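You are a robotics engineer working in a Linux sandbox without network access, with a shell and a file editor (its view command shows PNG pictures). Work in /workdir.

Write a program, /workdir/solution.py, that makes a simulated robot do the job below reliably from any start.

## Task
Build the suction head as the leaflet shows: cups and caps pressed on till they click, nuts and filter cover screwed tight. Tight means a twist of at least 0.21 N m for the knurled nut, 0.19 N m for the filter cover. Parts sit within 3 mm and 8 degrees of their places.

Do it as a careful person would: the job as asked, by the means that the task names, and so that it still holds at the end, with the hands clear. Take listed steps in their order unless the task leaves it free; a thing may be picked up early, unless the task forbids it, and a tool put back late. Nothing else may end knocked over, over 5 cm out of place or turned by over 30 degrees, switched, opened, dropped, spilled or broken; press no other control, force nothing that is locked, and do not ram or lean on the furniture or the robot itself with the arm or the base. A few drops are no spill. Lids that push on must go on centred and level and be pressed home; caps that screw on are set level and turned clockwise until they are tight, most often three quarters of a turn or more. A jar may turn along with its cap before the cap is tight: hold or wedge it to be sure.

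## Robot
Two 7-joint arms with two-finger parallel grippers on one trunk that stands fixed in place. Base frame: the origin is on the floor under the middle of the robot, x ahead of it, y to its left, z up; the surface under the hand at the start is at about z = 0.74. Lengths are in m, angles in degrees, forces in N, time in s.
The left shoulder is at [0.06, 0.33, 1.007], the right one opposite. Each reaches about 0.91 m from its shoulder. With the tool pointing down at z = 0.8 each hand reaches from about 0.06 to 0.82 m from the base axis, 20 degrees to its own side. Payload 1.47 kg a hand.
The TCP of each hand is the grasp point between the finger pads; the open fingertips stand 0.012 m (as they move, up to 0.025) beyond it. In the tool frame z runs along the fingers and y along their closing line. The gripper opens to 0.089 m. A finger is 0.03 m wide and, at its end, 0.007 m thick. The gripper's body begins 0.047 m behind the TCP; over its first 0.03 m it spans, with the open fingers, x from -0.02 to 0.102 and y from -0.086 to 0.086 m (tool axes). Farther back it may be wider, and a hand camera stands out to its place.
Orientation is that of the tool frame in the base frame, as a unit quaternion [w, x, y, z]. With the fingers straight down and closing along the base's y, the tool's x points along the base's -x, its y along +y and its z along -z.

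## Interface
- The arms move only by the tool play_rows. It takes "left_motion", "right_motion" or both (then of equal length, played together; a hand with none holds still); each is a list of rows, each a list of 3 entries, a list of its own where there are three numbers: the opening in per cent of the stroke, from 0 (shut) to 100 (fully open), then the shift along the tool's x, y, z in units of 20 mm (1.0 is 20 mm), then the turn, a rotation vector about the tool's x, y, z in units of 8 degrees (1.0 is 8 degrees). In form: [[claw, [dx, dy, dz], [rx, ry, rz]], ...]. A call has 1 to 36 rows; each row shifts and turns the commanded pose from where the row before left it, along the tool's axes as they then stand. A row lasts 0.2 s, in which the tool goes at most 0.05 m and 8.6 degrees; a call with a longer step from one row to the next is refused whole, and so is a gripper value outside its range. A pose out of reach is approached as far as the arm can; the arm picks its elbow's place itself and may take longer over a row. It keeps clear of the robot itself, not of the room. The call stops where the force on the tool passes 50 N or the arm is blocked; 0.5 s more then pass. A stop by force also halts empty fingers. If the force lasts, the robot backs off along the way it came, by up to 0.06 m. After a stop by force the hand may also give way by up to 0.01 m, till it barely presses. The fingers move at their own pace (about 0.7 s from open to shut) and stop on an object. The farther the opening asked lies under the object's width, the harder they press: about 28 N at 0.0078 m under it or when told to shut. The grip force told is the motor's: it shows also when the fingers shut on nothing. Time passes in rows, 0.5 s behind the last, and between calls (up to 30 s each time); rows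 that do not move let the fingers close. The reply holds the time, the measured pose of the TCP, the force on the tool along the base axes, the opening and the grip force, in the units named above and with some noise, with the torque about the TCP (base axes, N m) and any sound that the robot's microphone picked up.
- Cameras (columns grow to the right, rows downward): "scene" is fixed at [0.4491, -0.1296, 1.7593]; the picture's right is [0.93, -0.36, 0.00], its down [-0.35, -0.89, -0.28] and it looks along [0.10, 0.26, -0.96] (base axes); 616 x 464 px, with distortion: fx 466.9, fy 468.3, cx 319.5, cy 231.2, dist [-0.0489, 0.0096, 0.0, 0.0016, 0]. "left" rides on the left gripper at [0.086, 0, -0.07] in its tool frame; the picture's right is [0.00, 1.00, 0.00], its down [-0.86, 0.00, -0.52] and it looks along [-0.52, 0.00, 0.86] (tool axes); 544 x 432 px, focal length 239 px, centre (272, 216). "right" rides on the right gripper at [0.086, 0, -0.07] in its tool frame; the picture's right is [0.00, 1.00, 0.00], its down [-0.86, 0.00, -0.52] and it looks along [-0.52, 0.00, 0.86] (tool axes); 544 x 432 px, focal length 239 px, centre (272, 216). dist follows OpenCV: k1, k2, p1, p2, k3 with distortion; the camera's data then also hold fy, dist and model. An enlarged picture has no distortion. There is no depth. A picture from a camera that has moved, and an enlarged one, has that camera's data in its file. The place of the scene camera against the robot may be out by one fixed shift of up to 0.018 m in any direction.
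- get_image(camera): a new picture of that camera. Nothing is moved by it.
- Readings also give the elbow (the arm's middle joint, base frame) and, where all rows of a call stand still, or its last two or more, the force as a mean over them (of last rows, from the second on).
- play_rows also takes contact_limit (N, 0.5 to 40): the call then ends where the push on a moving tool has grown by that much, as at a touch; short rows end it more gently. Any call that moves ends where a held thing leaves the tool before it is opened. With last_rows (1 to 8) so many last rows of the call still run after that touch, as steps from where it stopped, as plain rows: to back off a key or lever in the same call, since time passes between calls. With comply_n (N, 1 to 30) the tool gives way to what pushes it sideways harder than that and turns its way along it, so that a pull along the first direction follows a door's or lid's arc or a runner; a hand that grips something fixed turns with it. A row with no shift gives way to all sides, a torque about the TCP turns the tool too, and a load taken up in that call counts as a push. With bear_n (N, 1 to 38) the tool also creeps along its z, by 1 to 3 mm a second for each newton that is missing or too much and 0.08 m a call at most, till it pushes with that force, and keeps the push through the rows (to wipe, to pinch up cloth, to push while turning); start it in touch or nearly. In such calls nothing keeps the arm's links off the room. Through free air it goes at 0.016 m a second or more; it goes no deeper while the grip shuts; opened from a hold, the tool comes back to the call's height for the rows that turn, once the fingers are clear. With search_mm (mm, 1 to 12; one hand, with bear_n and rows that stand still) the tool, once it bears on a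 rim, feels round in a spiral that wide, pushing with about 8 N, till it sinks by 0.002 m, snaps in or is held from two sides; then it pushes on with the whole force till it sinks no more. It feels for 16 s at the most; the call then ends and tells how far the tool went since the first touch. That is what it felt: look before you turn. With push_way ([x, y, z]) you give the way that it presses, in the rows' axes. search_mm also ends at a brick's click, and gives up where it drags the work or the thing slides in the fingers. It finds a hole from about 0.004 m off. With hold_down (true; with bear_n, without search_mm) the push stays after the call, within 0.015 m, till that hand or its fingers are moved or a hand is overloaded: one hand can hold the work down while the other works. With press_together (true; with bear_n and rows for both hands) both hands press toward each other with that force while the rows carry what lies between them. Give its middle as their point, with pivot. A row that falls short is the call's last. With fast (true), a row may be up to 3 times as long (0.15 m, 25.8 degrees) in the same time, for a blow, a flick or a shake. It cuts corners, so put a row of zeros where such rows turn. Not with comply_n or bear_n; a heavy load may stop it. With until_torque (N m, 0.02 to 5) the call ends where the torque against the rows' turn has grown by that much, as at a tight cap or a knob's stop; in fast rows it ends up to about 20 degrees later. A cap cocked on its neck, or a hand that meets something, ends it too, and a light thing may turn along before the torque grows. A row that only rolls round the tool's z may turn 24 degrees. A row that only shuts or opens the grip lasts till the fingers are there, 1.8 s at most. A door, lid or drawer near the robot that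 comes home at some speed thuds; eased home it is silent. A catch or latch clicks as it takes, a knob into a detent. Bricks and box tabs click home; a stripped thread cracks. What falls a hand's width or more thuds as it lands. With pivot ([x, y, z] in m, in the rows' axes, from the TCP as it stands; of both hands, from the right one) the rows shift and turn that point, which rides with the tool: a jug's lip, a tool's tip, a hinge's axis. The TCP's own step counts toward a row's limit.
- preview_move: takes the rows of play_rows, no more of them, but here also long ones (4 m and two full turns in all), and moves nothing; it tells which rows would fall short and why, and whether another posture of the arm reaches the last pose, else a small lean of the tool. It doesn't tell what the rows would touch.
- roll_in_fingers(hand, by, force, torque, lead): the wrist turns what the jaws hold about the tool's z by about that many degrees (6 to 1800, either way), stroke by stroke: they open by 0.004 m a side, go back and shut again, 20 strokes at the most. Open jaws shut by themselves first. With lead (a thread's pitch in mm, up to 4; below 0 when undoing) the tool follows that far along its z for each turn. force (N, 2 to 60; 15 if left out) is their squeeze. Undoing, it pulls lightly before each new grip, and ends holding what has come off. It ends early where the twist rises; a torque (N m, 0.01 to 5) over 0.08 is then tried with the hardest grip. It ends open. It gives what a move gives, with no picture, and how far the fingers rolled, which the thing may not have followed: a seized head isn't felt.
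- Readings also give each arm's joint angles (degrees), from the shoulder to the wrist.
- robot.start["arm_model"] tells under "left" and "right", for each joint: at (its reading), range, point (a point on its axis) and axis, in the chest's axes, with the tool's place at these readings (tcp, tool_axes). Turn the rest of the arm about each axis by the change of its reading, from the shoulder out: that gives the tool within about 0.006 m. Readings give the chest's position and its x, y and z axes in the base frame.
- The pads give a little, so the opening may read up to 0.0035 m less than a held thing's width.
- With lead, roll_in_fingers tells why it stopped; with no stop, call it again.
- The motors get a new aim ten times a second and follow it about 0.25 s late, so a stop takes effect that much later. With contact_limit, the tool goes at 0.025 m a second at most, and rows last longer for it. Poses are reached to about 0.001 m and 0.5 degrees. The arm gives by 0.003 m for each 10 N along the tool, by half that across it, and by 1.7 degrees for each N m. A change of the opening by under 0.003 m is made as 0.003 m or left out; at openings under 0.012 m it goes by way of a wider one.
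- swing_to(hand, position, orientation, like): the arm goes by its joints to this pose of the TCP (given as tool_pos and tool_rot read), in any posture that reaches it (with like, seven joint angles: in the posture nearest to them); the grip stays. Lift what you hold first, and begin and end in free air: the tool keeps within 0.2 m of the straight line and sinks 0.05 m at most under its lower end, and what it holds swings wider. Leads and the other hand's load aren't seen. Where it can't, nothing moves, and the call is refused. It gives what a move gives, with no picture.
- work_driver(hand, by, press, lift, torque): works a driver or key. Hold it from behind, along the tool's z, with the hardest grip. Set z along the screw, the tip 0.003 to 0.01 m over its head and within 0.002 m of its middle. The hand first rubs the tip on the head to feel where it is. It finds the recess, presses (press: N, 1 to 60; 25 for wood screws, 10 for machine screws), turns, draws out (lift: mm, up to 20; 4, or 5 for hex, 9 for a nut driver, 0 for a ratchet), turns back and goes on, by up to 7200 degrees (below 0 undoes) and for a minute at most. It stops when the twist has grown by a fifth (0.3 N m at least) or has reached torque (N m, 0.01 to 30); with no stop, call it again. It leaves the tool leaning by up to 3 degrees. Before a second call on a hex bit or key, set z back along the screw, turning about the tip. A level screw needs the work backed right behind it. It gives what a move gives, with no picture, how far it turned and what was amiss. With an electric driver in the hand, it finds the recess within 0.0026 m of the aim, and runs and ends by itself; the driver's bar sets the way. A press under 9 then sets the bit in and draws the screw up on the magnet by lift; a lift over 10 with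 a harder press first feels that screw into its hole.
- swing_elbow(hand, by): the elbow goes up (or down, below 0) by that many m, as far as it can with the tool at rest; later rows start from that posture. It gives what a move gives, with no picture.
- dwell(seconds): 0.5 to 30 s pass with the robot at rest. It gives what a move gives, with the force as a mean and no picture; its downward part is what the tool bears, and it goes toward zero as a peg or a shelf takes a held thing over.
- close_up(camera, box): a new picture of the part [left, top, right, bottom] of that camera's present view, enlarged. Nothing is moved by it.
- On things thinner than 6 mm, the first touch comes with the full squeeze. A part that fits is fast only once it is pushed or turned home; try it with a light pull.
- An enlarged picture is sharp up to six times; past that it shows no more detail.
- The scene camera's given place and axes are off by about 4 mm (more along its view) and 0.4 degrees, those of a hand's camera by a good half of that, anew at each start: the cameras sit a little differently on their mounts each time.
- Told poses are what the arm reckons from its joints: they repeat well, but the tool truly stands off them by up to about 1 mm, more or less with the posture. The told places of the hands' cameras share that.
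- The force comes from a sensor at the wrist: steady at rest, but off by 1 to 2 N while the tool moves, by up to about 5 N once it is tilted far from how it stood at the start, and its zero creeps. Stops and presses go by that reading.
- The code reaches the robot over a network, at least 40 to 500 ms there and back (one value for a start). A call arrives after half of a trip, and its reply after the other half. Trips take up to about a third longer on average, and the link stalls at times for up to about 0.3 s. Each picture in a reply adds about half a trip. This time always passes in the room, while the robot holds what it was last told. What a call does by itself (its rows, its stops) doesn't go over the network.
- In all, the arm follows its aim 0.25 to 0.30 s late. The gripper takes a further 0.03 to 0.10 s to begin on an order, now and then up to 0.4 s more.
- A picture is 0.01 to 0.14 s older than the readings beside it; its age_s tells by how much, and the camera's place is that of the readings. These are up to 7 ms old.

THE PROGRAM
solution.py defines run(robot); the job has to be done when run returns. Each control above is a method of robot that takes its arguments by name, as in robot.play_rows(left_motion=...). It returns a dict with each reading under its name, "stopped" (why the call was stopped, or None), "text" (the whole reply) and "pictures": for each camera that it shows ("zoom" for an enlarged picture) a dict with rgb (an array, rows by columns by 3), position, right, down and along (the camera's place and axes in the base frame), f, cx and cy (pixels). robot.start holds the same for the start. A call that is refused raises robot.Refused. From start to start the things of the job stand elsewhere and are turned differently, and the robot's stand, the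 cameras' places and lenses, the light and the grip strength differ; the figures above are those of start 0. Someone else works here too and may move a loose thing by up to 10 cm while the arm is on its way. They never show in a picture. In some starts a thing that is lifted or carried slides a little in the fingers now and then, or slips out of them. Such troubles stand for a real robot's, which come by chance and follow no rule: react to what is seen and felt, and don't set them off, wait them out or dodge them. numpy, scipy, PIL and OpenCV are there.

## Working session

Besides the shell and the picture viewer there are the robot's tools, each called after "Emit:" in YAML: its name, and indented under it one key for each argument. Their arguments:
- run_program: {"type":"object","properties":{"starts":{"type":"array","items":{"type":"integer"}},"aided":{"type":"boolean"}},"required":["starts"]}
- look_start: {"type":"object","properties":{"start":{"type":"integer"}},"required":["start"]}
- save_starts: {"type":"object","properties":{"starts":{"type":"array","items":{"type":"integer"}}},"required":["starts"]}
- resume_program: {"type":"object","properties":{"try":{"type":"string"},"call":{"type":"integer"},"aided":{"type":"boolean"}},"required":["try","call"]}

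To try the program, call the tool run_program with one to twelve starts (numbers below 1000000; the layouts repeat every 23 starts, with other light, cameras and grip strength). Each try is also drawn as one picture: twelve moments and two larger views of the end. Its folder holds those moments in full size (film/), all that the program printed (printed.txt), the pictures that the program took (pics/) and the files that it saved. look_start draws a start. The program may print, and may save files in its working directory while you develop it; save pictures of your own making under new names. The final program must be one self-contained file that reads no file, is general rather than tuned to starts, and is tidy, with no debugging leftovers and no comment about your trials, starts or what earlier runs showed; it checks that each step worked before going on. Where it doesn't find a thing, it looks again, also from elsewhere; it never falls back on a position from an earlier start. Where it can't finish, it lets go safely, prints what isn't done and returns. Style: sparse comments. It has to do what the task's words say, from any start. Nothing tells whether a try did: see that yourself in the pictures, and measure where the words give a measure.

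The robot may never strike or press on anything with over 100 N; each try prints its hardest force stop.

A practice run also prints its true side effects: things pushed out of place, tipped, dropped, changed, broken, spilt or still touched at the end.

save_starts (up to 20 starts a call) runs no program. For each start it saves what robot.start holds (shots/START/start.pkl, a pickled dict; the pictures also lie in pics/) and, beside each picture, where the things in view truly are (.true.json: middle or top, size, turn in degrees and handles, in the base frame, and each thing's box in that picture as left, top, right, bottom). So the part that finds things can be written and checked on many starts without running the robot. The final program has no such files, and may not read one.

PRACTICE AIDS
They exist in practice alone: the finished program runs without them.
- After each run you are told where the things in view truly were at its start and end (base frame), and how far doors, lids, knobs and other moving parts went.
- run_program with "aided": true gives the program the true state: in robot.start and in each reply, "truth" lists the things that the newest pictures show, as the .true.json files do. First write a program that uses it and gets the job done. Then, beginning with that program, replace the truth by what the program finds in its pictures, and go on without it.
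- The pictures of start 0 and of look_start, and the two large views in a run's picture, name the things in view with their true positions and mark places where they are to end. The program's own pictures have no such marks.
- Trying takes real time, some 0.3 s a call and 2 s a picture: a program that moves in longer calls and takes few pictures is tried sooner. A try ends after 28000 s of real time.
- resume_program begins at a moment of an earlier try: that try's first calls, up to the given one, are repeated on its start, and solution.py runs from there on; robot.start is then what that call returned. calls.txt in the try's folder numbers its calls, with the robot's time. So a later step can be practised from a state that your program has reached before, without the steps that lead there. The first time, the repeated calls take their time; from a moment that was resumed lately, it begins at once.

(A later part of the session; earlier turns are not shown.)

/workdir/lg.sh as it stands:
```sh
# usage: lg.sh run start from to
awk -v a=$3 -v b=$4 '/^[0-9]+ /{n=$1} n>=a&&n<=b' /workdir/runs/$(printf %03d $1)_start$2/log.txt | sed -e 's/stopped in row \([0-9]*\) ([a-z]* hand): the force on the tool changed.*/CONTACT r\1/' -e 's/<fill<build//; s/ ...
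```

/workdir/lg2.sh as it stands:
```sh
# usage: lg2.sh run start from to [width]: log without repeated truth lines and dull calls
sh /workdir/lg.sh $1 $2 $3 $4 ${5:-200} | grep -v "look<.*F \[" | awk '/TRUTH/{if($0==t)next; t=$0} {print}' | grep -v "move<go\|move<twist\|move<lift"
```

Emit:
run_program:
  starts: [1,6,23,46,100,101,102,103]
  aided: true

```text
start 1: the program ran to its end; ended at 873 s after 407 calls; force stops 0; side effects: sh nut1 on the floor; picture: runs/024_start1/film.png
truly, at the start (base frame, m): spacer ring middle [0.63, 0.365, 0.746], turned 131.0 degrees; spacer ring middle [0.488, 0.156, 0.746], turned 149.0 degrees; spacer ring middle [0.733, 0.04, 0.746], turned 90.0 degrees; spacer ring middle [0.742, 0.216, 0.746], turned 96.0 degrees; stop bar middle [0.429, 0.069, 0.748], turned -164.0 degrees; air filter middle [0.731, -0.099, 0.757], turned 129.0 degrees; suction cup middle [0.556, 0.161, 0.757], turned -24.0 degrees; suction cup middle [0.759, -0.043, 0.757], turned 66.0 degrees; suction cup middle [0.499, -0.268, 0.757], turned -108.0 degrees; suction cup middle [0.652, -0.154, 0.757], turned -57.0 degrees; blanking cap middle [0.711, 0.293, 0.748], turned 86.0 degrees; knurled nut middle [0.642, 0.259, 0.748], turned -119.0 degrees; blanking cap middle [0.703, -0.28, 0.748], turned 167.0 degrees; knurled nut middle [0.819, 0.125, 0.748], turned -11.0 degrees; filter cover middle [0.849, -0.106, 0.766], turned 152.0 degrees
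truly, at the end (base frame, m): spacer ring middle [0.63, 0.365, 0.746], turned 131.0 degrees; spacer ring middle [0.488, 0.156, 0.746], turned 149.0 degrees; spacer ring middle [0.733, 0.04, 0.746], turned 90.0 degrees; spacer ring middle [0.742, 0.216, 0.746], turned 96.0 degrees; stop bar middle [0.65, 0.195, 0.786], turned -90.0 degrees; air filter middle [0.731, -0.099, 0.757], turned 129.0 degrees; suction cup middle [0.556, 0.161, 0.757], turned -24.0 degrees; suction cup middle [0.759, -0.043, 0.757], turned 66.0 degrees; suction cup middle [0.499, -0.268, 0.757], turned -108.0 degrees; suction cup middle [0.652, -0.154, 0.757], turned -57.0 degrees; blanking cap middle [0.711, 0.293, 0.748], turned 86.0 degrees; knurled nut middle [0.684, 0.195, 0.802], turned -69.0 degrees; blanking cap middle [0.703, -0.28, 0.748], turned 167.0 degrees; filter cover middle [0.849, -0.106, 0.766], turned 152.0 degrees
[126] DROP knurled nut at [0.5887 0.1533 0.838 ]
[132] Setback: the knurled nut slipped out of the fingers.
[239] Setback: no knurled nut was found where it can be taken.
[345] Setback: no knurled nut was found where it can be taken.
[407] FAILED too long
[407] The suction head is built.

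start 6: the program ran to its end; ended at 1383 s after 752 calls; force stops 0; side effects: none; picture: runs/024_start6/film.png
truly, at the start (base frame, m): spacer ring middle [0.765, 0.122, 0.746], turned -167.0 degrees; spacer ring middle [0.758, 0.327, 0.746], turned -3.0 degrees; spacer ring middle [0.781, 0.41, 0.746], turned -171.0 degrees; spacer ring middle [0.488, 0.129, 0.746], turned -53.0 degrees; stop bar middle [0.786, 0.212, 0.748], turned -129.0 degrees; air filter middle [0.716, -0.118, 0.757], turned 141.0 degrees; suction cup middle [0.754, -0.228, 0.757], turned 0.0 degrees; suction cup middle [0.488, -0.125, 0.757], turned 151.0 degrees; suction cup middle [0.654, -0.149, 0.757], turned 129.0 degrees; suction cup middle [0.586, -0.266, 0.757], turned -151.0 degrees; blanking cap middle [0.759, 0.067, 0.748], turned -175.0 degrees; knurled nut middle [0.546, 0.317, 0.748], turned -46.0 degrees; blanking cap middle [0.462, 0.017, 0.748], turned 2.0 degrees; knurled nut middle [0.434, 0.224, 0.748], turned 82.0 degrees; filter cover middle [0.373, -0.134, 0.766], turned 4.0 degrees
truly, at the end (base frame, m): spacer ring middle [0.63, 0.134, 0.789], turned -166.0 degrees; spacer ring middle [0.545, 0.016, 0.784], turned 18.0 degrees; spacer ring middle [0.631, 0.015, 0.789], turned -170.0 degrees; spacer ring middle [0.57, 0.135, 0.789], turned -54.0 degrees; stop bar middle [0.601, 0.195, 0.786], turned -90.0 degrees; air filter middle [0.716, -0.118, 0.757], turned 141.0 degrees; suction cup middle [0.754, -0.228, 0.757], turned 0.0 degrees; suction cup middle [0.488, -0.125, 0.757], turned 151.0 degrees; suction cup middle [0.654, -0.149, 0.757], turned 129.0 degrees; suction cup middle [0.586, -0.266, 0.757], turned -151.0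 degrees; blanking cap middle [0.57, 0.075, 0.797], turned 33.0 degrees; knurled nut middle [0.634, 0.195, 0.802], turned -72.0 degrees; blanking cap middle [0.63, 0.075, 0.797], turned -70.0 degrees; knurled nut middle [0.566, 0.195, 0.802], turned -73.0 degrees; filter cover middle [0.373, -0.134, 0.766], turned 4.0 degrees
[62] DROP stop bar at [0.6099 0.1947 0.8395]
[68] Setback: the stop bar slipped out of the fingers.
[75] The stop bar is not where it was; looking again.
[81] The stop bar is not where it was; looking again.
[163] DROP knurled nut at [0.5536 0.1973 0.8436]
[169] Setback: the knurled nut slipped out of the fingers.
[305] DROP blanking cap at [0.5299 0.0462 0.8334]
[311] Setback: the blanking cap slipped out of the fingers.
[398] DROP spacer ring at [0.6385 0.025  0.8335]
[404] Setback: the spacer ring slipped out of the fingers.
[440] Setback: no spacer ring was found where it can be taken.
[470] DROP spacer ring at [0.5337 0.0057 0.8276]
[476] Setback: the spacer ring slipped out of the fingers.
[497] The spacer ring is not where it was; looking again.
[505] The spacer ring is not where it was; looking again.
[538] Setback: the spacer ring slipped out of the fingers.
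[546] The spacer ring is not where it was; looking again.
[559] The spacer ring is not where it was; looking again.
[578] Setback: no spacer ring was found where it can be taken.
[585] The spacer ring is not where it was; looking again.
[605] The spacer ring is not where it was; looking again.
[632] The spacer ring is not where it was; looking again.
[654] The spacer ring is not where it was; looking again.
[675] The spacer ring is not where it was; looking again.
[701] Setback: no spacer ring was found where it can be taken.
[708] The spacer ring is not where it was; looking again.
[728] The spacer ring is not where it was; looking again.
[734] The spacer ring is not where it was; looking again.
[751] FAILED too long
[752] The suction head is built.

start 23: the program ran to its end; ended at 1376 s after 665 calls; force stops 0; side effects: none; picture: runs/024_start23/film.png
truly, at the start (base frame, m): spacer ring middle [0.68, 0.375, 0.746], turned -156.0 degrees; spacer ring middle [0.522, 0.067, 0.746], turned 0.0 degrees; spacer ring middle [0.598, 0.348, 0.746], turned 52.0 degrees; spacer ring middle [0.454, 0.229, 0.746], turned -74.0 degrees; stop bar middle [0.772, 0.322, 0.748], turned -73.0 degrees; air filter middle [0.532, 0.014, 0.757], turned -126.0 degrees; suction cup middle [0.761, -0.192, 0.757], turned -7.0 degrees; suction cup middle [0.431, -0.212, 0.757], turned -97.0 degrees; suction cup middle [0.7, -0.253, 0.757], turned -95.0 degrees; suction cup middle [0.702, -0.158, 0.757], turned -28.0 degrees; blanking cap middle [0.752, 0.078, 0.748], turned 141.0 degrees; knurled nut middle [0.474, 0.305, 0.748], turned 139.0 degrees; blanking cap middle [0.748, 0.167, 0.748], turned 80.0 degrees; knurled nut middle [0.548, 0.381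, 0.748], turned 133.0 degrees; filter cover middle [0.559, -0.188, 0.766], turned -22.0 degrees
truly, at the end (base frame, m): spacer ring middle [0.62, 0.014, 0.789], turned -158.0 degrees; spacer ring middle [0.68, 0.135, 0.789], turned -2.0 degrees; spacer ring middle [0.68, 0.015, 0.789], turned 74.0 degrees; spacer ring middle [0.62, 0.134, 0.789], turned -74.0 degrees; stop bar middle [0.65, 0.195, 0.786], turned -90.0 degrees; air filter middle [0.651, -0.065, 0.804], turned -126.0 degrees; suction cup middle [0.68, 0.135, 0.812], turned -6.0 degrees; suction cup middle [0.62, 0.135, 0.812], turned -99.0 degrees; suction cup middle [0.68, 0.015, 0.812], turned -75.0 degrees; suction cup middle [0.62, 0.015, 0.812], turned 78.0 degrees; blanking cap middle [0.68, 0.075, 0.797], turned -22.0 degrees; knurled nut middle [0.616, 0.195, 0.802], turned 39.0 degrees; blanking cap middle [0.62, 0.075, 0.797], turned -89.0 degrees; knurled nut middle [0.684, 0.195, 0.802], turned 59.0 degrees; filter cover middle [0.65, -0.065, 0.805], turned -13.0 degrees
[79] DROP knurled nut at [0.6801 0.2069 0.846 ]
[85] Setback: the knurled nut slipped out of the fingers.
[103] The knurled nut has not found its seat; feeling for it.
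[125] DROP knurled nut at [0.6066 0.205  0.8451]
[131] Setback: the knurled nut slipped out of the fingers.
[219] DROP blanking cap at [0.6645 0.0609 0.843 ]
[225] Setback: the blanking cap slipped out of the fingers.
[298] DROP blanking cap at [0.6023 0.0599 0.8398]
[304] Setback: the blanking cap slipped out of the fingers.
[378] DROP spacer ring at [0.6796 0.0152 0.8456]
[422] DROP suction cup at [0.6878 0.1052 0.8525]
[428] Setback: the suction cup slipped out of the fingers.
[446] The suction cup has not found its seat; feeling for it.
[491] The suction cup has not found its seat; feeling for it.
[551] DROP suction cup at [0.6217 0.0277 0.877 ]
[557] Setback: the suction cup slipped out of the fingers.
[665] The suction head is built.

start 46: the program ran to its end; ended at 1750 s after 873 calls; force stops 0; side effects: none; picture: runs/024_start46/film.png
truly, at the start (base frame, m): spacer ring middle [0.68, 0.375, 0.746], turned -156.0 degrees; spacer ring middle [0.522, 0.068, 0.746], turned 0.0 degrees; spacer ring middle [0.598, 0.348, 0.746], turned 52.0 degrees; spacer ring middle [0.454, 0.229, 0.746], turned -74.0 degrees; stop bar middle [0.772, 0.322, 0.748], turned -73.0 degrees; air filter middle [0.532, 0.014, 0.757], turned -126.0 degrees; suction cup middle [0.762, -0.192, 0.757], turned -7.0 degrees; suction cup middle [0.431, -0.212, 0.757], turned -97.0 degrees; suction cup middle [0.7, -0.253, 0.757], turned -95.0 degrees; suction cup middle [0.702, -0.158, 0.757], turned -28.0 degrees; blanking cap middle [0.752, 0.078, 0.748], turned 141.0 degrees; knurled nut middle [0.474, 0.305, 0.748], turned 139.0 degrees; blanking cap middle [0.748, 0.167, 0.748], turned 80.0 degrees; knurled nut middle [0.548, 0.381, 0.748], turned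 133.0 degrees; filter cover middle [0.559, -0.188, 0.766], turned -22.0 degrees
truly, at the end (base frame, m): spacer ring middle [0.62, 0.015, 0.789], turned -156.0 degrees; spacer ring middle [0.68, 0.136, 0.789], turned 60.0 degrees; spacer ring middle [0.62, 0.135, 0.789], turned -74.0 degrees; stop bar middle [0.651, 0.195, 0.786], turned 90.0 degrees; air filter middle [0.651, -0.065, 0.804], turned -125.0 degrees; suction cup middle [0.62, 0.015, 0.812], turned -52.0 degrees; suction cup middle [0.654, 0.107, 0.792], turned -121.0 degrees; suction cup middle [0.62, 0.135, 0.812], turned -66.0 degrees; suction cup middle [0.68, 0.015, 0.812], turned 52.0 degrees; blanking cap middle [0.68, 0.075, 0.797], turned -22.0 degrees; knurled nut middle [0.616, 0.195, 0.802], turned -115.0 degrees; blanking cap middle [0.62, 0.075, 0.797], turned -80.0 degrees; knurled nut middle [0.684, 0.195, 0.802], turned 49.0 degrees; filter cover middle [0.65, -0.065, 0.805], turned -15.0 degrees
[60] DROP stop bar at [0.6782 0.2122 0.8362]
[66] Setback: the stop bar slipped out of the fingers.
[100] DROP knurled nut at [0.6792 0.2116 0.8452]
[106] Setback: the knurled nut slipped out of the fingers.
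[145] DROP knurled nut at [0.6135 0.1986 0.847 ]
[151] Setback: the knurled nut slipped out of the fingers.
[273] DROP blanking cap at [0.6773 0.0713 0.8414]
[279] Setback: the blanking cap slipped out of the fingers.
[407] DROP spacer ring at [0.6657 0.1232 0.8478]
[413] Setback: the spacer ring slipped out of the fingers.
[477] The spacer ring is not where it was; looking again.
[506] DROP spacer ring at [0.6071 0.0263 0.8334]
[512] Setback: the spacer ring slipped out of the fingers.
[544] DROP suction cup at [0.6889 0.1034 0.8532]
[550] Setback: the suction cup slipped out of the fingers.
[585] The suction cup has not found its seat; feeling for it.
[609] DROP suction cup at [0.6192 0.1293 0.8561]
[615] Setback: the suction cup slipped out of the fingers.
[708] The suction cup is not where it was; looking again.
[721] DROP suction cup at [0.6286 0.0659 0.8779]
[727] Setback: the suction cup slipped out of the fingers.
[805] DROP filter cover at [ 0.6437 -0.0784  0.8679]
[811] Setback: the filter cover slipped out of the fingers.
[873] The suction head is built.

start 100: the program ran to its end; ended at 2637 s after 1394 calls; force stops 0; side effects: none; picture: runs/024_start100/film.png
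truly, at the start (base frame, m): spacer ring middle [0.675, 0.315, 0.746], turned 77.0 degrees; spacer ring middle [0.692, 0.383, 0.746], turned -54.0 degrees; spacer ring middle [0.591, 0.453, 0.746], turned -142.0 degrees; spacer ring middle [0.785, 0.345, 0.746], turned 103.0 degrees; stop bar middle [0.461, 0.376, 0.748], turned 53.0 degrees; air filter middle [0.721, -0.116, 0.757], turned -97.0 degrees; suction cup middle [0.741, 0.029, 0.757], turned -62.0 degrees; suction cup middle [0.739, -0.233, 0.757], turned 115.0 degrees; suction cup middle [0.471, 0.038, 0.757], turned -9.0 degrees; suction cup middle [0.465, -0.319, 0.757], turned 74.0 degrees; blanking cap middle [0.569, 0.289, 0.748], turned -128.0 degrees; knurled nut middle [0.741, 0.19, 0.748], turned -7.0 degrees; blanking cap middle [0.467, -0.219, 0.748], turned 38.0 degrees; knurled nut middle [0.365, 0.129, 0.748], turned 110.0 degrees; filter cover middle [0.568, -0.21, 0.766], turned -36.0 degrees
truly, at the end (base frame, m): spacer ring middle [0.642, 0.167, 0.784], turned 60.0 degrees; spacer ring middle [0.631, 0.135, 0.789], turned -54.0 degrees; spacer ring middle [0.63, 0.015, 0.789], turned -127.0 degrees; spacer ring middle [0.571, 0.135, 0.789], turned 121.0 degrees; stop bar middle [0.6, 0.195, 0.786], turned 90.0 degrees; air filter middle [0.721, -0.116, 0.757], turned -97.0 degrees; suction cup middle [0.741, 0.029, 0.757], turned -62.0 degrees; suction cup middle [0.739, -0.233, 0.757], turned 115.0 degrees; suction cup middle [0.471, 0.038, 0.757], turned -9.0 degrees; suction cup middle [0.465, -0.319, 0.757], turned 74.0 degrees; blanking cap middle [0.57, 0.075, 0.797], turned 73.0 degrees; knurled nut middle [0.566, 0.195, 0.802], turned 102.0 degrees; blanking cap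 middle [0.63, 0.075, 0.797], turned -175.0 degrees; knurled nut middle [0.634, 0.195, 0.802], turned 85.0 degrees; filter cover middle [0.568, -0.21, 0.766], turned -36.0 degrees
t; feeling for it.
[197] Setback: the knurled nut does not go onto its seat.
[297] DROP blanking cap at [0.6248 0.0693 0.8417]
[303] Setback: the blanking cap slipped out of the fingers.
[415] DROP blanking cap at [0.5747 0.1029 0.8537]
[421] Setback: the blanking cap slipped out of the fingers.
[460] The blanking cap is not where it was; looking again.
[495] DROP spacer ring at [0.6416 0.1661 0.8458]
[501] Setback: the spacer ring slipped out of the fingers.
[534] DROP spacer ring at [0.6069 0.1512 0.8373]
[540] Setback: the spacer ring slipped out of the fingers.
[547] The spacer ring is not where it was; looking again.
[553] The spacer ring is not where it was; looking again.
[559] The spacer ring is not where it was; looking again.
[565] The spacer ring is not where it was; looking again.
[588] The spacer ring is not where it was; looking again.
[600] Setback: the fingers did not close on the spacer ring.
[633] DROP spacer ring at [0.6355 0.0329 0.847 ]
[639] Setback: the spacer ring slipped out of the fingers.
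[646] The spacer ring is not where it was; looking again.
[654] The spacer ring is not where it was; looking again.
[660] The spacer ring is not where it was; looking again.
[682] The spacer ring is not where it was; looking again.
[763] Setback: no spacer ring was found where it can be taken.
[770] The spacer ring is not where it was; looking again.
[776] The spacer ring is not where it was; looking again.
[834] Setback: no spacer ring was found where it can be taken.
[914] Setback: no spacer ring was found where it can be taken.
[921] The spacer ring is not where it was; looking again.
[927] The spacer ring is not where it was; looking again.
[985] Setback: no spacer ring was found where it can be taken.
[1002] The spacer ring is not where it was; looking again.
[1115] Setback: no spacer ring was found where it can be taken.
[1191] Setback: no spacer ring was found where it can be taken.
[1199] The spacer ring is not where it was; looking again.
[1205] The spacer ring is not where it was; looking again.
[1211] The spacer ring is not where it was; looking again.
[1279] Setback: no spacer ring was found where it can be taken.
[1286] The spacer ring is not where it was; looking again.
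[1292] The spacer ring is not where it was; looking again.
[1298] The spacer ring is not where it was; looking again.
[1393] Setback: no spacer ring was found where it can be taken.
[1393] FAILED the spacer ring could not be fitted
[1394] The suction head is built.

start 101: the program ran to its end; ended at 1947 s after 1018 calls; force stops 0; side effects: sh nut1 on the floor; picture: runs/024_start101/film.png
truly, at the start (base frame, m): spacer ring middle [0.775, 0.044, 0.746], turned 12.0 degrees; spacer ring middle [0.759, 0.233, 0.746], turned -24.0 degrees; spacer ring middle [0.688, 0.328, 0.746], turned -66.0 degrees; spacer ring middle [0.387, 0.139, 0.746], turned 66.0 degrees; stop bar middle [0.691, -0.008, 0.748], turned 13.0 degrees; air filter middle [0.671, -0.388, 0.757], turned 165.0 degrees; suction cup middle [0.497, -0.366, 0.757], turned -129.0 degrees; suction cup middle [0.458, -0.22, 0.757], turned 143.0 degrees; suction cup middle [0.682, -0.213, 0.757], turned 168.0 degrees; suction cup middle [0.617, -0.234, 0.757], turned -62.0 degrees; blanking cap middle [0.779, -0.256, 0.748], turned 42.0 degrees; knurled nut middle [0.462, 0.159, 0.748], turned 121.0 degrees; blanking cap middle [0.486, 0.107, 0.748], turned -116.0 degrees; knurled nut middle [0.577, 0.243, 0.748], turned -148.0 degrees; filter cover middle [0.461, -0.026, 0.766], turned -28.0 degrees
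truly, at the end (base frame, m): spacer ring middle [0.775, 0.044, 0.746], turned 12.0 degrees; spacer ring middle [0.759, 0.233, 0.746], turned -24.0 degrees; spacer ring middle [0.688, 0.328, 0.746], turned -66.0 degrees; spacer ring middle [0.387, 0.139, 0.746], turned 66.0 degrees; stop bar middle [0.601, 0.145, 0.786], turned 90.0 degrees; air filter middle [0.671, -0.388, 0.757], turned 165.0 degrees; suction cup middle [0.497, -0.366, 0.757], turned -129.0 degrees; suction cup middle [0.458, -0.22, 0.757], turned 143.0 degrees; suction cup middle [0.682, -0.213, 0.757], turned 168.0 degrees; suction cup middle [0.617, -0.234, 0.757], turned -62.0 degrees; blanking cap middle [0.779, -0.256, 0.748], turned 42.0 degrees; knurled nut middle [0.634, 0.145, 0.802], turned 110.0 degrees; blanking cap middle [0.486, 0.107, 0.748], turned -116.0 degrees; filter cover middle [0.461, -0.026, 0.766], turned -28.0 degrees
[79] DROP stop bar at [0.579  0.1114 0.8387]
[85] Setback: the stop bar slipped out of the fingers.
[133] DROP knurled nut at [0.63   0.1557 0.8429]
[139] Setback: the knurled nut slipped out of the fingers.
[275] Setback: no knurled nut was found where it can be taken.
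[381] Setback: no knurled nut was found where it can be taken.
[487] Setback: no knurled nut was found where it can be taken.
[593] Setback: no knurled nut was found where it can be taken.
[699] Setback: no knurled nut was found where it can be taken.
[805] Setback: no knurled nut was found where it can be taken.
[911] Setback: no knurled nut was found where it can be taken.
[1017] Setback: no knurled nut was found where it can be taken.
[1017] FAILED the knurled nut could not be fitted
[1018] The suction head is built.

start 102: the program ran to its end; ended at 2197 s after 1152 calls; force stops 0; side effects: none; picture: runs/024_start102/film.png
truly, at the start (base frame, m): spacer ring middle [0.729, 0.204, 0.746], turned -154.0 degrees; spacer ring middle [0.719, 0.048, 0.746], turned -102.0 degrees; spacer ring middle [0.709, 0.002, 0.746], turned -97.0 degrees; spacer ring middle [0.72, 0.155, 0.746], turned 102.0 degrees; stop bar middle [0.43, 0.018, 0.748], turned 155.0 degrees; air filter middle [0.494, -0.291, 0.757], turned -113.0 degrees; suction cup middle [0.416, -0.101, 0.757], turned -155.0 degrees; suction cup middle [0.515, 0.074, 0.757], turned -129.0 degrees; suction cup middle [0.5, -0.177, 0.757], turned -50.0 degrees; suction cup middle [0.78, -0.221, 0.757], turned -99.0 degrees; blanking cap middle [0.618, 0.201, 0.748], turned -94.0 degrees; knurled nut middle [0.422, 0.118, 0.748], turned -23.0 degrees; blanking cap middle [0.777, -0.306, 0.748], turned 41.0 degrees; knurled nut middle [0.811, 0.002, 0.748], turned 65.0 degrees; filter cover middle [0.673, -0.185, 0.766], turned 102.0 degrees
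truly, at the end (base frame, m): spacer ring middle [0.571, 0.085, 0.789], turned -159.0 degrees; spacer ring middle [0.549, -0.012, 0.749], turned -119.0 degrees; spacer ring middle [0.63, 0.084, 0.789], turned -82.0 degrees; spacer ring middle [0.629, -0.035, 0.789], turned 104.0 degrees; stop bar middle [0.601, 0.145, 0.786], turned 90.0 degrees; air filter middle [0.494, -0.291, 0.757], turned -113.0 degrees; suction cup middle [0.416, -0.101, 0.757], turned -155.0 degrees; suction cup middle [0.515, 0.074, 0.757], turned -129.0 degrees; suction cup middle [0.5, -0.177, 0.757], turned -50.0 degrees; suction cup middle [0.78, -0.221, 0.757], turned -99.0 degrees; blanking cap middle [0.63, 0.025, 0.797], turned 75.0 degrees; knurled nut middle [0.634, 0.145, 0.802], turned 151.0 degrees; blanking cap middle [0.57, 0.025, 0.797], turned -156.0 degrees; knurled nut middle [0.566, 0.145, 0.802], turned 178.0 degrees; filter cover middle [0.673, -0.185, 0.766], turned 102.0 degrees
[80] DROP knurled nut at [0.6205 0.1394 0.8457]
[86] Setback: the knurled nut slipped out of the fingers.
[181] DROP knurled nut at [0.5667 0.1488 0.8468]
[187] Setback: the knurled nut slipped out of the fingers.
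[383] DROP spacer ring at [0.6628 0.071  0.8274]
[389] Setback: the spacer ring slipped out of the fingers.
[411] The spacer ring has not found its seat; feeling for it.
[426] Setback: the fingers did not close on the spacer ring.
[439] DROP spacer ring at [0.6052 0.0781 0.8352]
[445] Setback: the spacer ring slipped out of the fingers.
[512] DROP spacer ring at [ 0.6131 -0.0332  0.8347]
[518] Setback: the spacer ring slipped out of the fingers.
[525] The spacer ring is not where it was; looking again.
[622] Setback: no spacer ring was found where it can be taken.
[705] Setback: no spacer ring was found where it can be taken.
[778] Setback: no spacer ring was found where it can be taken.
[861] Setback: no spacer ring was found where it can be taken.
[919] Setback: no spacer ring was found where it can be taken.
[998] Setback: no spacer ring was found where it can be taken.
[1072] Setback: no spacer ring was found where it can be taken.
[1151] Setback: no spacer ring was found where it can be taken.
[1151] FAILED the spacer ring could not be fitted
[1152] The suction head is built.

start 103: the program ran to its end; ended at 1198 s after 582 calls; force stops 0; side effects: sh ring1 is still touched; picture: runs/024_start103/film.png
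truly, at the start (base frame, m): spacer ring middle [0.49, 0.38, 0.746], turned -103.0 degrees; spacer ring middle [0.795, 0.374, 0.746], turned -95.0 degrees; spacer ring middle [0.712, 0.02, 0.746], turned -90.0 degrees; spacer ring middle [0.504, 0.197, 0.746], turned -81.0 degrees; stop bar middle [0.784, 0.493, 0.748], turned 169.0 degrees; air filter middle [0.726, -0.157, 0.757], turned 119.0 degrees; suction cup middle [0.584, -0.234, 0.757], turned 40.0 degrees; suction cup middle [0.508, 0.121, 0.757], turned 3.0 degrees; suction cup middle [0.445, -0.069, 0.757], turned 44.0 degrees; suction cup middle [0.739, -0.042, 0.757], turned 179.0 degrees; blanking cap middle [0.506, -0.107, 0.748], turned -69.0 degrees; knurled nut middle [0.534, 0.301, 0.748], turned -96.0 degrees; blanking cap middle [0.654, -0.112, 0.748], turned 0.0 degrees; knurled nut middle [0.432, 0.399, 0.748], turned 30.0 degrees; filter cover middle [0.443, 0.079, 0.766], turned 24.0 degrees
truly, at the end (base frame, m): spacer ring middle [0.569, 0.209, 0.784], turned -94.0 degrees; spacer ring middle [0.57, 0.184, 0.853], turned -97.0 degrees; spacer ring middle [0.631, 0.185, 0.789], turned -89.0 degrees; spacer ring middle [0.598, 0.2, 0.787], turned 45.0 degrees; stop bar middle [0.601, 0.245, 0.786], turned -90.0 degrees; air filter middle [0.726, -0.157, 0.757], turned 119.0 degrees; suction cup middle [0.584, -0.234, 0.757], turned 40.0 degrees; suction cup middle [0.508, 0.121, 0.757], turned 3.0 degrees; suction cup middle [0.445, -0.069, 0.757], turned 44.0 degrees; suction cup middle [0.739, -0.042, 0.757], turned 179.0 degrees; blanking cap middle [0.63, 0.125, 0.797], turned 143.0 degrees; knurled nut middle [0.634, 0.245, 0.802], turned -93.0 degrees; blanking cap middle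 [0.57, 0.125, 0.797], turned 131.0 degrees; knurled nut middle [0.566, 0.245, 0.802], turned -28.0 degrees; filter cover middle [0.443, 0.079, 0.766], turned 24.0 degrees; suction head leaflet middle [0.945, 0.191, 0.873], turned -86.0 degrees
[60] DROP stop bar at [0.629  0.2586 0.8408]
[66] Setback: the stop bar slipped out of the fingers.
[126] DROP knurled nut at [0.548  0.2786 0.8417]
[132] Setback: the knurled nut slipped out of the fingers.
[173] Setback: the blanking cap slipped out of the fingers.
[203] DROP blanking cap at [0.6225 0.1129 0.8414]
[209] Setback: the blanking cap slipped out of the fingers.
[239] Setback: no clear way leads there.
[352] DROP spacer ring at [0.613  0.1857 0.8345]
[358] Setback: the spacer ring slipped out of the fingers.
[390] DROP spacer ring at [0.5674 0.205  0.8471]
[396] Setback: the spacer ring slipped out of the fingers.
[409] The spacer ring is not where it was; looking again.
[425] The spacer ring has not found its seat; feeling for it.
[429] Setback: the spacer ring does not go onto its seat.
[451] The spacer ring has not found its seat; feeling for it.
[455] Setback: the spacer ring does not go onto its seat.
[477] The spacer ring has not found its seat; feeling for it.
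[481] Setback: the spacer ring does not go onto its seat.
[502] The spacer ring has not found its seat; feeling for it.
[506] Setback: the spacer ring does not go onto its seat.
[527] The spacer ring has not found its seat; feeling for it.
[531] Setback: the spacer ring does not go onto its seat.
[553] The spacer ring has not found its seat; feeling for it.
[557] Setback: the spacer ring does not go onto its seat.
[578] The spacer ring has not found its seat; feeling for it.
[582] Setback: the spacer ring does not go onto its seat.
[582] FAILED the spacer ring could not be fitted
Traceback (most recent call last):
  File "solution.py", line 1709, in run
    try: _run(robot)
         ~~~~^^^^^^^
  File "solution.py", line 1656, in run
    job.clear_off()
    ~~~~~~~~~~~~~^^
  File "solution.py", line 1644, in clear_off
    self.put_down(arm, self.todo[0])
                       ~~~~~~~~~^^^
IndexError: list index out of range
```

```bash
cd /workdir && grep -n "TRUTH" runs/024_start46/log.txt | awk -F'TRUTH pic' '{if($2!=t){print $1 $2}; t=$2}' | grep cup | sed "s/'cup', //g" | cut -c1-200 | awk 'NR%1==0' | sed -n 1,200p > /tmp/c46.txt; wc -l /tmp/c46.txt; sh lg2.sh 24 46 575 720 200 | grep -v "TRUTH\|swing<\|push_home" | sed 's/ring \[[^;]*;//g; s/filter \[[^;]*;//g; s/cover \[[^;]*;//g' | cut -c1-260 | head -90
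```

```text
63 /tmp/c46.txt
576 t1173 r grip<take [ 0.7579 -0.1929 0.8193] F [-0.2, 0.4, 0.1] Tz -0.01 g 0.0464 0.0 
577 t1176 r move<feel<take [ 0.7573 -0.193 0.7773] F [-0.1, 0.5, 0.2] Tz -0.02 g 0.0464 0.0 
578 t1177 r grip<take [ 0.7577 -0.1925 0.7789] F [-0.2, 0.6, 2.3] Tz -0.02 g 0.0224 27.4 
582 r look<has_slid<insert<fit pic 73
 slide suction cup 0.9
584 t1184 r move<feel<insert [0.6777 0.1329 0.8437] F [-0.4, 0.7, 0.7] Tz -0.02 g 0.0224 27.7 ['CONTACT r5
585 t1185 r move<feel<insert [0.6775 0.1328 0.8436] F [0.0, 0.5, 1.1] Tz -0.02 g 0.0224 27.8 ['CONTACT r4
## The suction cup has not found its seat; feeling for it.
586 t1190 r bear<insert<fit [0.6765 0.1324 0.8345] F [-0.1, 0.3, 1.6] Tz -0.04 g 0.0324 27.9 ['the right tool went since the first touch: [-0.0014, -0.0007, -0.0087]', 'stopped in row 6 (right hand): 
587 t1191 r grip<press<fit [0.6766 0.1324 0.8346] F [-0.3, 0.4, 1.2] Tz -0.04 g 0.0324 28.2 
597 t1200 r grip<let_go<press [0.677 0.1324 0.8327] F [0.2, 0.1, 0.3] Tz -0.02 g 0.0436 0.1 
## Fitted: suction cup.
 plan ('left', 'cup [ 0.4316 -0.2126 0.757 ] up1.0 d0.8', array([ 0.4316, -0.2126, 0.774 ]), 'toolz', array([ 0., 0., -1.]), 'cost 0.3') True 0.1s
600 t1206 l grip<approach [0.2998 0.6005 1.0201] F [-0.1, -0.2, 0.5] Tz -0.01 g 0.0888 0.0 
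603 l look<approach pic 74
 seen in 74 cup [ 0.4311 -0.2125 0.757 ] up1.0 d0.2 missing []
 plan ('left', 'cup [ 0.4311 -0.2125 0.757 ] up1.0 d0.2', array([ 0.4311, -0.2125, 0.774 ]), 'toolz', array([ 0., 0., -1.]), 'cost -0.5') True 0.1s
605 t1215 l grip<take [ 0.4313 -0.2125 0.8164] F [-0.1, -0.2, 0.4] Tz -0.01 g 0.0464 0.1 
606 t1218 l move<feel<take [ 0.4315 -0.2126 0.7745] F [0.1, -0.2, 0.4] Tz 0.0 g 0.0464 0.1 
607 t1220 l grip<take [ 0.4314 -0.2129 0.776 ] F [0.1, 0.6, 3.8] Tz -0.02 g 0.0227 26.2 
## DROP suction cup at [0.6192 0.1293 0.8561]
610 t1224 l grip<swing_over<travel [0.6199 0.129 0.8753] F [0.0, -0.2, 0.7] Tz -0.01 g 0.0464 0.1 
611 t1225 l grip<swing_over<travel [0.6199 0.129 0.8753] F [-0.1, -0.1, 0.5] Tz 0.0 g 0.0 22.6 
612 t1226 l grip<regain<fit [0.6199 0.129 0.8753] F [0.1, -0.1, 0.5] Tz -0.01 g 0.0436 0.1 
615 l look<is_on<regain<fit pic 75
 share suction cup 0.00
## Setback: the suction cup slipped out of the fingers.
616 t1230 l grip<recover [0.6205 0.1346 0.891 ] F [0.3, -0.1, 0.6] Tz -0.02 g 0.0884 0.0 
619 l look<recover pic 76
 seen in 76 cup [0.4721 0.1241 0.7545] up0.2 d1.0; cup [0.6548 0.1073 0.7925] up0.2 d1.2;  cover [ 0.5607 -0.1903 0.7623] up-0.1 d2.1 missing []
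 plan ('left', 'cup [0.6548 0.1073 0.7925] up0.2 d1.2', array([0.6682, 0.1247, 0.8118]), 'toolz', array([ 0., 0., -1.]), 'cost 13.9') False 6.1s
622 l look<approach pic 77
 seen in 77 cup [0.6541 0.107 0.7925] up0.2 d0.7 missing []
 plan ('left', 'cup [0.6541 0.107 0.7925] up0.2 d0.7', array([0.6681, 0.1239, 0.8118]), 'toolz', array([ 0., 0., -1.]), 'cost 12.9') False 7.4s
624 t1254 l grip<take [0.6686 0.1235 0.8542] F [0.1, 0.1, 0.3] Tz -0.01 g 0.0484 0.1 
625 t1257 l move<feel<take [0.6676 0.1236 0.8115] F [0.1, -0.1, 0.5] Tz -0.02 g 0.0484 0.1 
626 t1258 l grip<take [0.6697 0.1219 0.8128] F [6.0, -3.1, 0.5] Tz -0.12 g 0.0272 27.6 
631 t1266 l move<feel<put_down [0.564 0.3411 0.7898] F [0.2, -0.1, 0.5] Tz -0.02 g 0.0268 28.1 
632 t1269 l move<feel<put_down [0.564 0.3415 0.769 ] F [0.0, -0.3, 0.5] Tz -0.02 g 0.0268 27.8 
633 t1271 l grip<let_go<put_down [0.564 0.3414 0.769 ] F [0.2, 0.0, 0.5] Tz -0.01 g 0.0516 0.2 
 plan ('right', 'cup [ 0.6999 -0.2539 0.757 ] up1.0 d0.7', array([ 0.6978, -0.2539, 0.7766]), 'toolz', array([ 0.21, -0. , -0.98]), 'cost 1.5') True 0.3s
636 t1276 r grip<approach [ 0.2997 -0.6002 1.0198] F [-0.6, 0.3, 0.1] Tz 0.0 g 0.0888 0.0 
639 r look<approach pic 78
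 seen in 78 cup [ 0.6997 -0.254 0.757 ] up1.0 d0.2 missing []
 plan ('right', 'cup [ 0.6997 -0.254 0.757 ] up1.0 d0.2', array([ 0.6987, -0.254 , 0.7754]), 'toolz', array([ 0.1 , -0. , -0.99]), 'cost 0.1') True 0.2s
641 t1282 r grip<take [ 0.6986 -0.2539 0.8174] F [-0.8, 0.3, -0.1] Tz 0.0 g 0.046 0.1 
642 t1285 r move<feel<take [ 0.6987 -0.254 0.7755] F [-0.6, 0.3, -0.1] Tz 0.0 g 0.046 0.0 
643 t1286 r grip<take [ 0.6989 -0.2539 0.7765] F [-0.5, 0.3, 1.8] Tz 0.0 g 0.0227 27.9 
647 r look<has_slid<insert<fit pic 79
 slide suction cup 0.1
649 t1294 r move<feel<insert [0.6198 0.1341 0.8413] F [-0.3, 0.2, 0.1] Tz 0.0 g 0.0312 28.5 ['CONTACT r5
650 t1296 r move<feel<insert [0.6194 0.1337 0.8325] F [-0.5, 0.1, 0.9] Tz 0.0 g 0.0331 27.7 
651 t1296 r grip<press<fit [0.6194 0.1337 0.8325] F [-0.2, 0.1, 1.2] Tz 0.0 g 0.0331 27.6 
659 t1304 r grip<let_go<press [0.6185 0.1336 0.8312] F [-0.6, 0.3, -0.1] Tz -0.01 g 0.0439 0.0 
## Fitted: suction cup.
 plan ('right', 'cup [0.4721 0.1241 0.7545] up0.2 d1.0', array([0.4624, 0.1315, 0.7667]), 'toolz', array([ 0.68, -0.53, -0.5 ]), 'cost 0.2') False 0.0s
661 t1307 r grip<approach [0.6187 0.1334 0.8914] F [-0.4, 0.1, 0.1] Tz 0.0 g 0.0888 0.0 
664 r look<approach pic 80
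 seen in 80 cup [0.4708 0.1233 0.7545] up0.2 d0.3 missing []
 plan ('right', 'cup [0.4708 0.1233 0.7545] up0.2 d0.3', array([0.4612, 0.1307, 0.7667]), 'toolz', array([ 0.69, -0.53, -0.5 ]), 'cost -0.5') False 0.0s
666 t1314 r grip<take [0.4611 0.1306 0.8092] F [-0.5, 0.9, -0.2] Tz -0.03 g 0.0456 0.0 
667 t1317 r move<feel<take [0.461 0.1309 0.7668] F [-0.2, 0.6, 0.0] Tz -0.03 g 0.0456 0.1 
668 t1318 r grip<take [0.4606 0.131 0.7675] F [-0.8, 1.2, 1.2] Tz -0.02 g 0.0227 28.3 
673 t1327 r move<feel<put_down [0.483 0.1189 0.7871] F [-0.7, -0.1, 0.2] Tz -0.03 g 0.0227 28.1 
674 t1330 r move<feel<put_down [0.4831 0.1189 0.7733] F [-0.7, 0.5, 0.5] Tz -0.02 g 0.0227 27.9 ['CONTACT r10
675 t1331 r move<feel<put_down [0.4831 0.1188 0.7732] F [-0.5, 0.3, -0.1] Tz -0.01 g 0.0227 27.7 ['CONTACT r3
676 t1332 r grip<let_go<put_down [0.4831 0.1188 0.7732] F [-0.6, 0.3, -0.2] Tz -0.02 g 0.0464 0.1 
 plan ('left', 'cup [0.4748 0.1253 0.757 ] up1.0 d10.0', array([0.4748, 0.1253, 0.774 ]), 'toolz', array([ 0., 0., -1.]), 'cost 0.3') True 0.1s
679 t1338 l grip<approach [0.3001 0.5998 1.0201] F [0.2, 0.0, 0.3] Tz -0.01 g 0.0884 0.1 
682 l look<approach pic 81
 seen in 81 cup [0.4746 0.1259 0.757 ] up1.0 d0.2 missing []
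 plan ('left', 'cup [0.4746 0.1259 0.757 ] up1.0 d0.2', array([0.4746, 0.1259, 0.774 ]), 'toolz', array([ 0., 0., -1.]), 'cost -0.5') True 0.1s
684 t1346 l grip<take [0.4747 0.1259 0.8165] F [0.2, 0.1, 0.4] Tz -0.01 g 0.0464 0.1 
685 t1349 l move<feel<take [0.4752 0.1256 0.7742] F [0.2, 0.0, 0.5] Tz -0.01 g 0.0464 0.0 
686 t1350 l grip<take [0.4745 0.1258 0.7751] F [-0.3, 0.3, 3.1] Tz -0.01 g 0.0227 26.0 
690 l look<has_slid<insert<fit pic 82
 slide suction cup -0.0
692 t1360 l move<feel<insert [0.6801 0.0145 0.8315] F [-0.7, 0.3, 3.9] Tz -0.01 g 0.0331 27.7 
693 t1361 l grip<press<fit [0.6803 0.0144 0.8315] F [-0.2, 0.1, 3.5] Tz -0.02 g 0.0331 28.0 
701 t1368 l grip<let_go<press [0.6798 0.0145 0.8287] F [-0.1, 0.0, 0.4] Tz -0.01 g 0.0439 0.0 
## Fitted: suction cup.
 plan ('left', 'cup [0.5502 0.325 0.7545] up0.2 d10.0', array([0.5592, 0.3203, 0.7718]), 'toolz', array([-0.44, 0.23, -0.87]), 'cost 1.1') False 0.0s
703 t1371 l grip<approach [0.6795 0.0146 0.8889] F [0.1, -0.1, 0.6] Tz -0.02 g 0.0888 0.1 
708 l look<approach pic 83
 seen in 83 cup [0.5681 0.3504 0.757 ] up1.0 d0.2 missing []
## The suction cup is not where it was; looking again.
711 l look<approach pic 84
 seen in 84 cup [0.5681 0.3504 0.757 ] up1.0 d0.2 missing []
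 plan ('left', 'cup [0.5681 0.3504 0.757 ] up1.0 d0.2', array([0.5681, 0.3504, 0.774 ]), 'toolz', array([ 0., 0., -1.]), 'cost 0.1') True 0.1s
714 l look<approach pic 85
```

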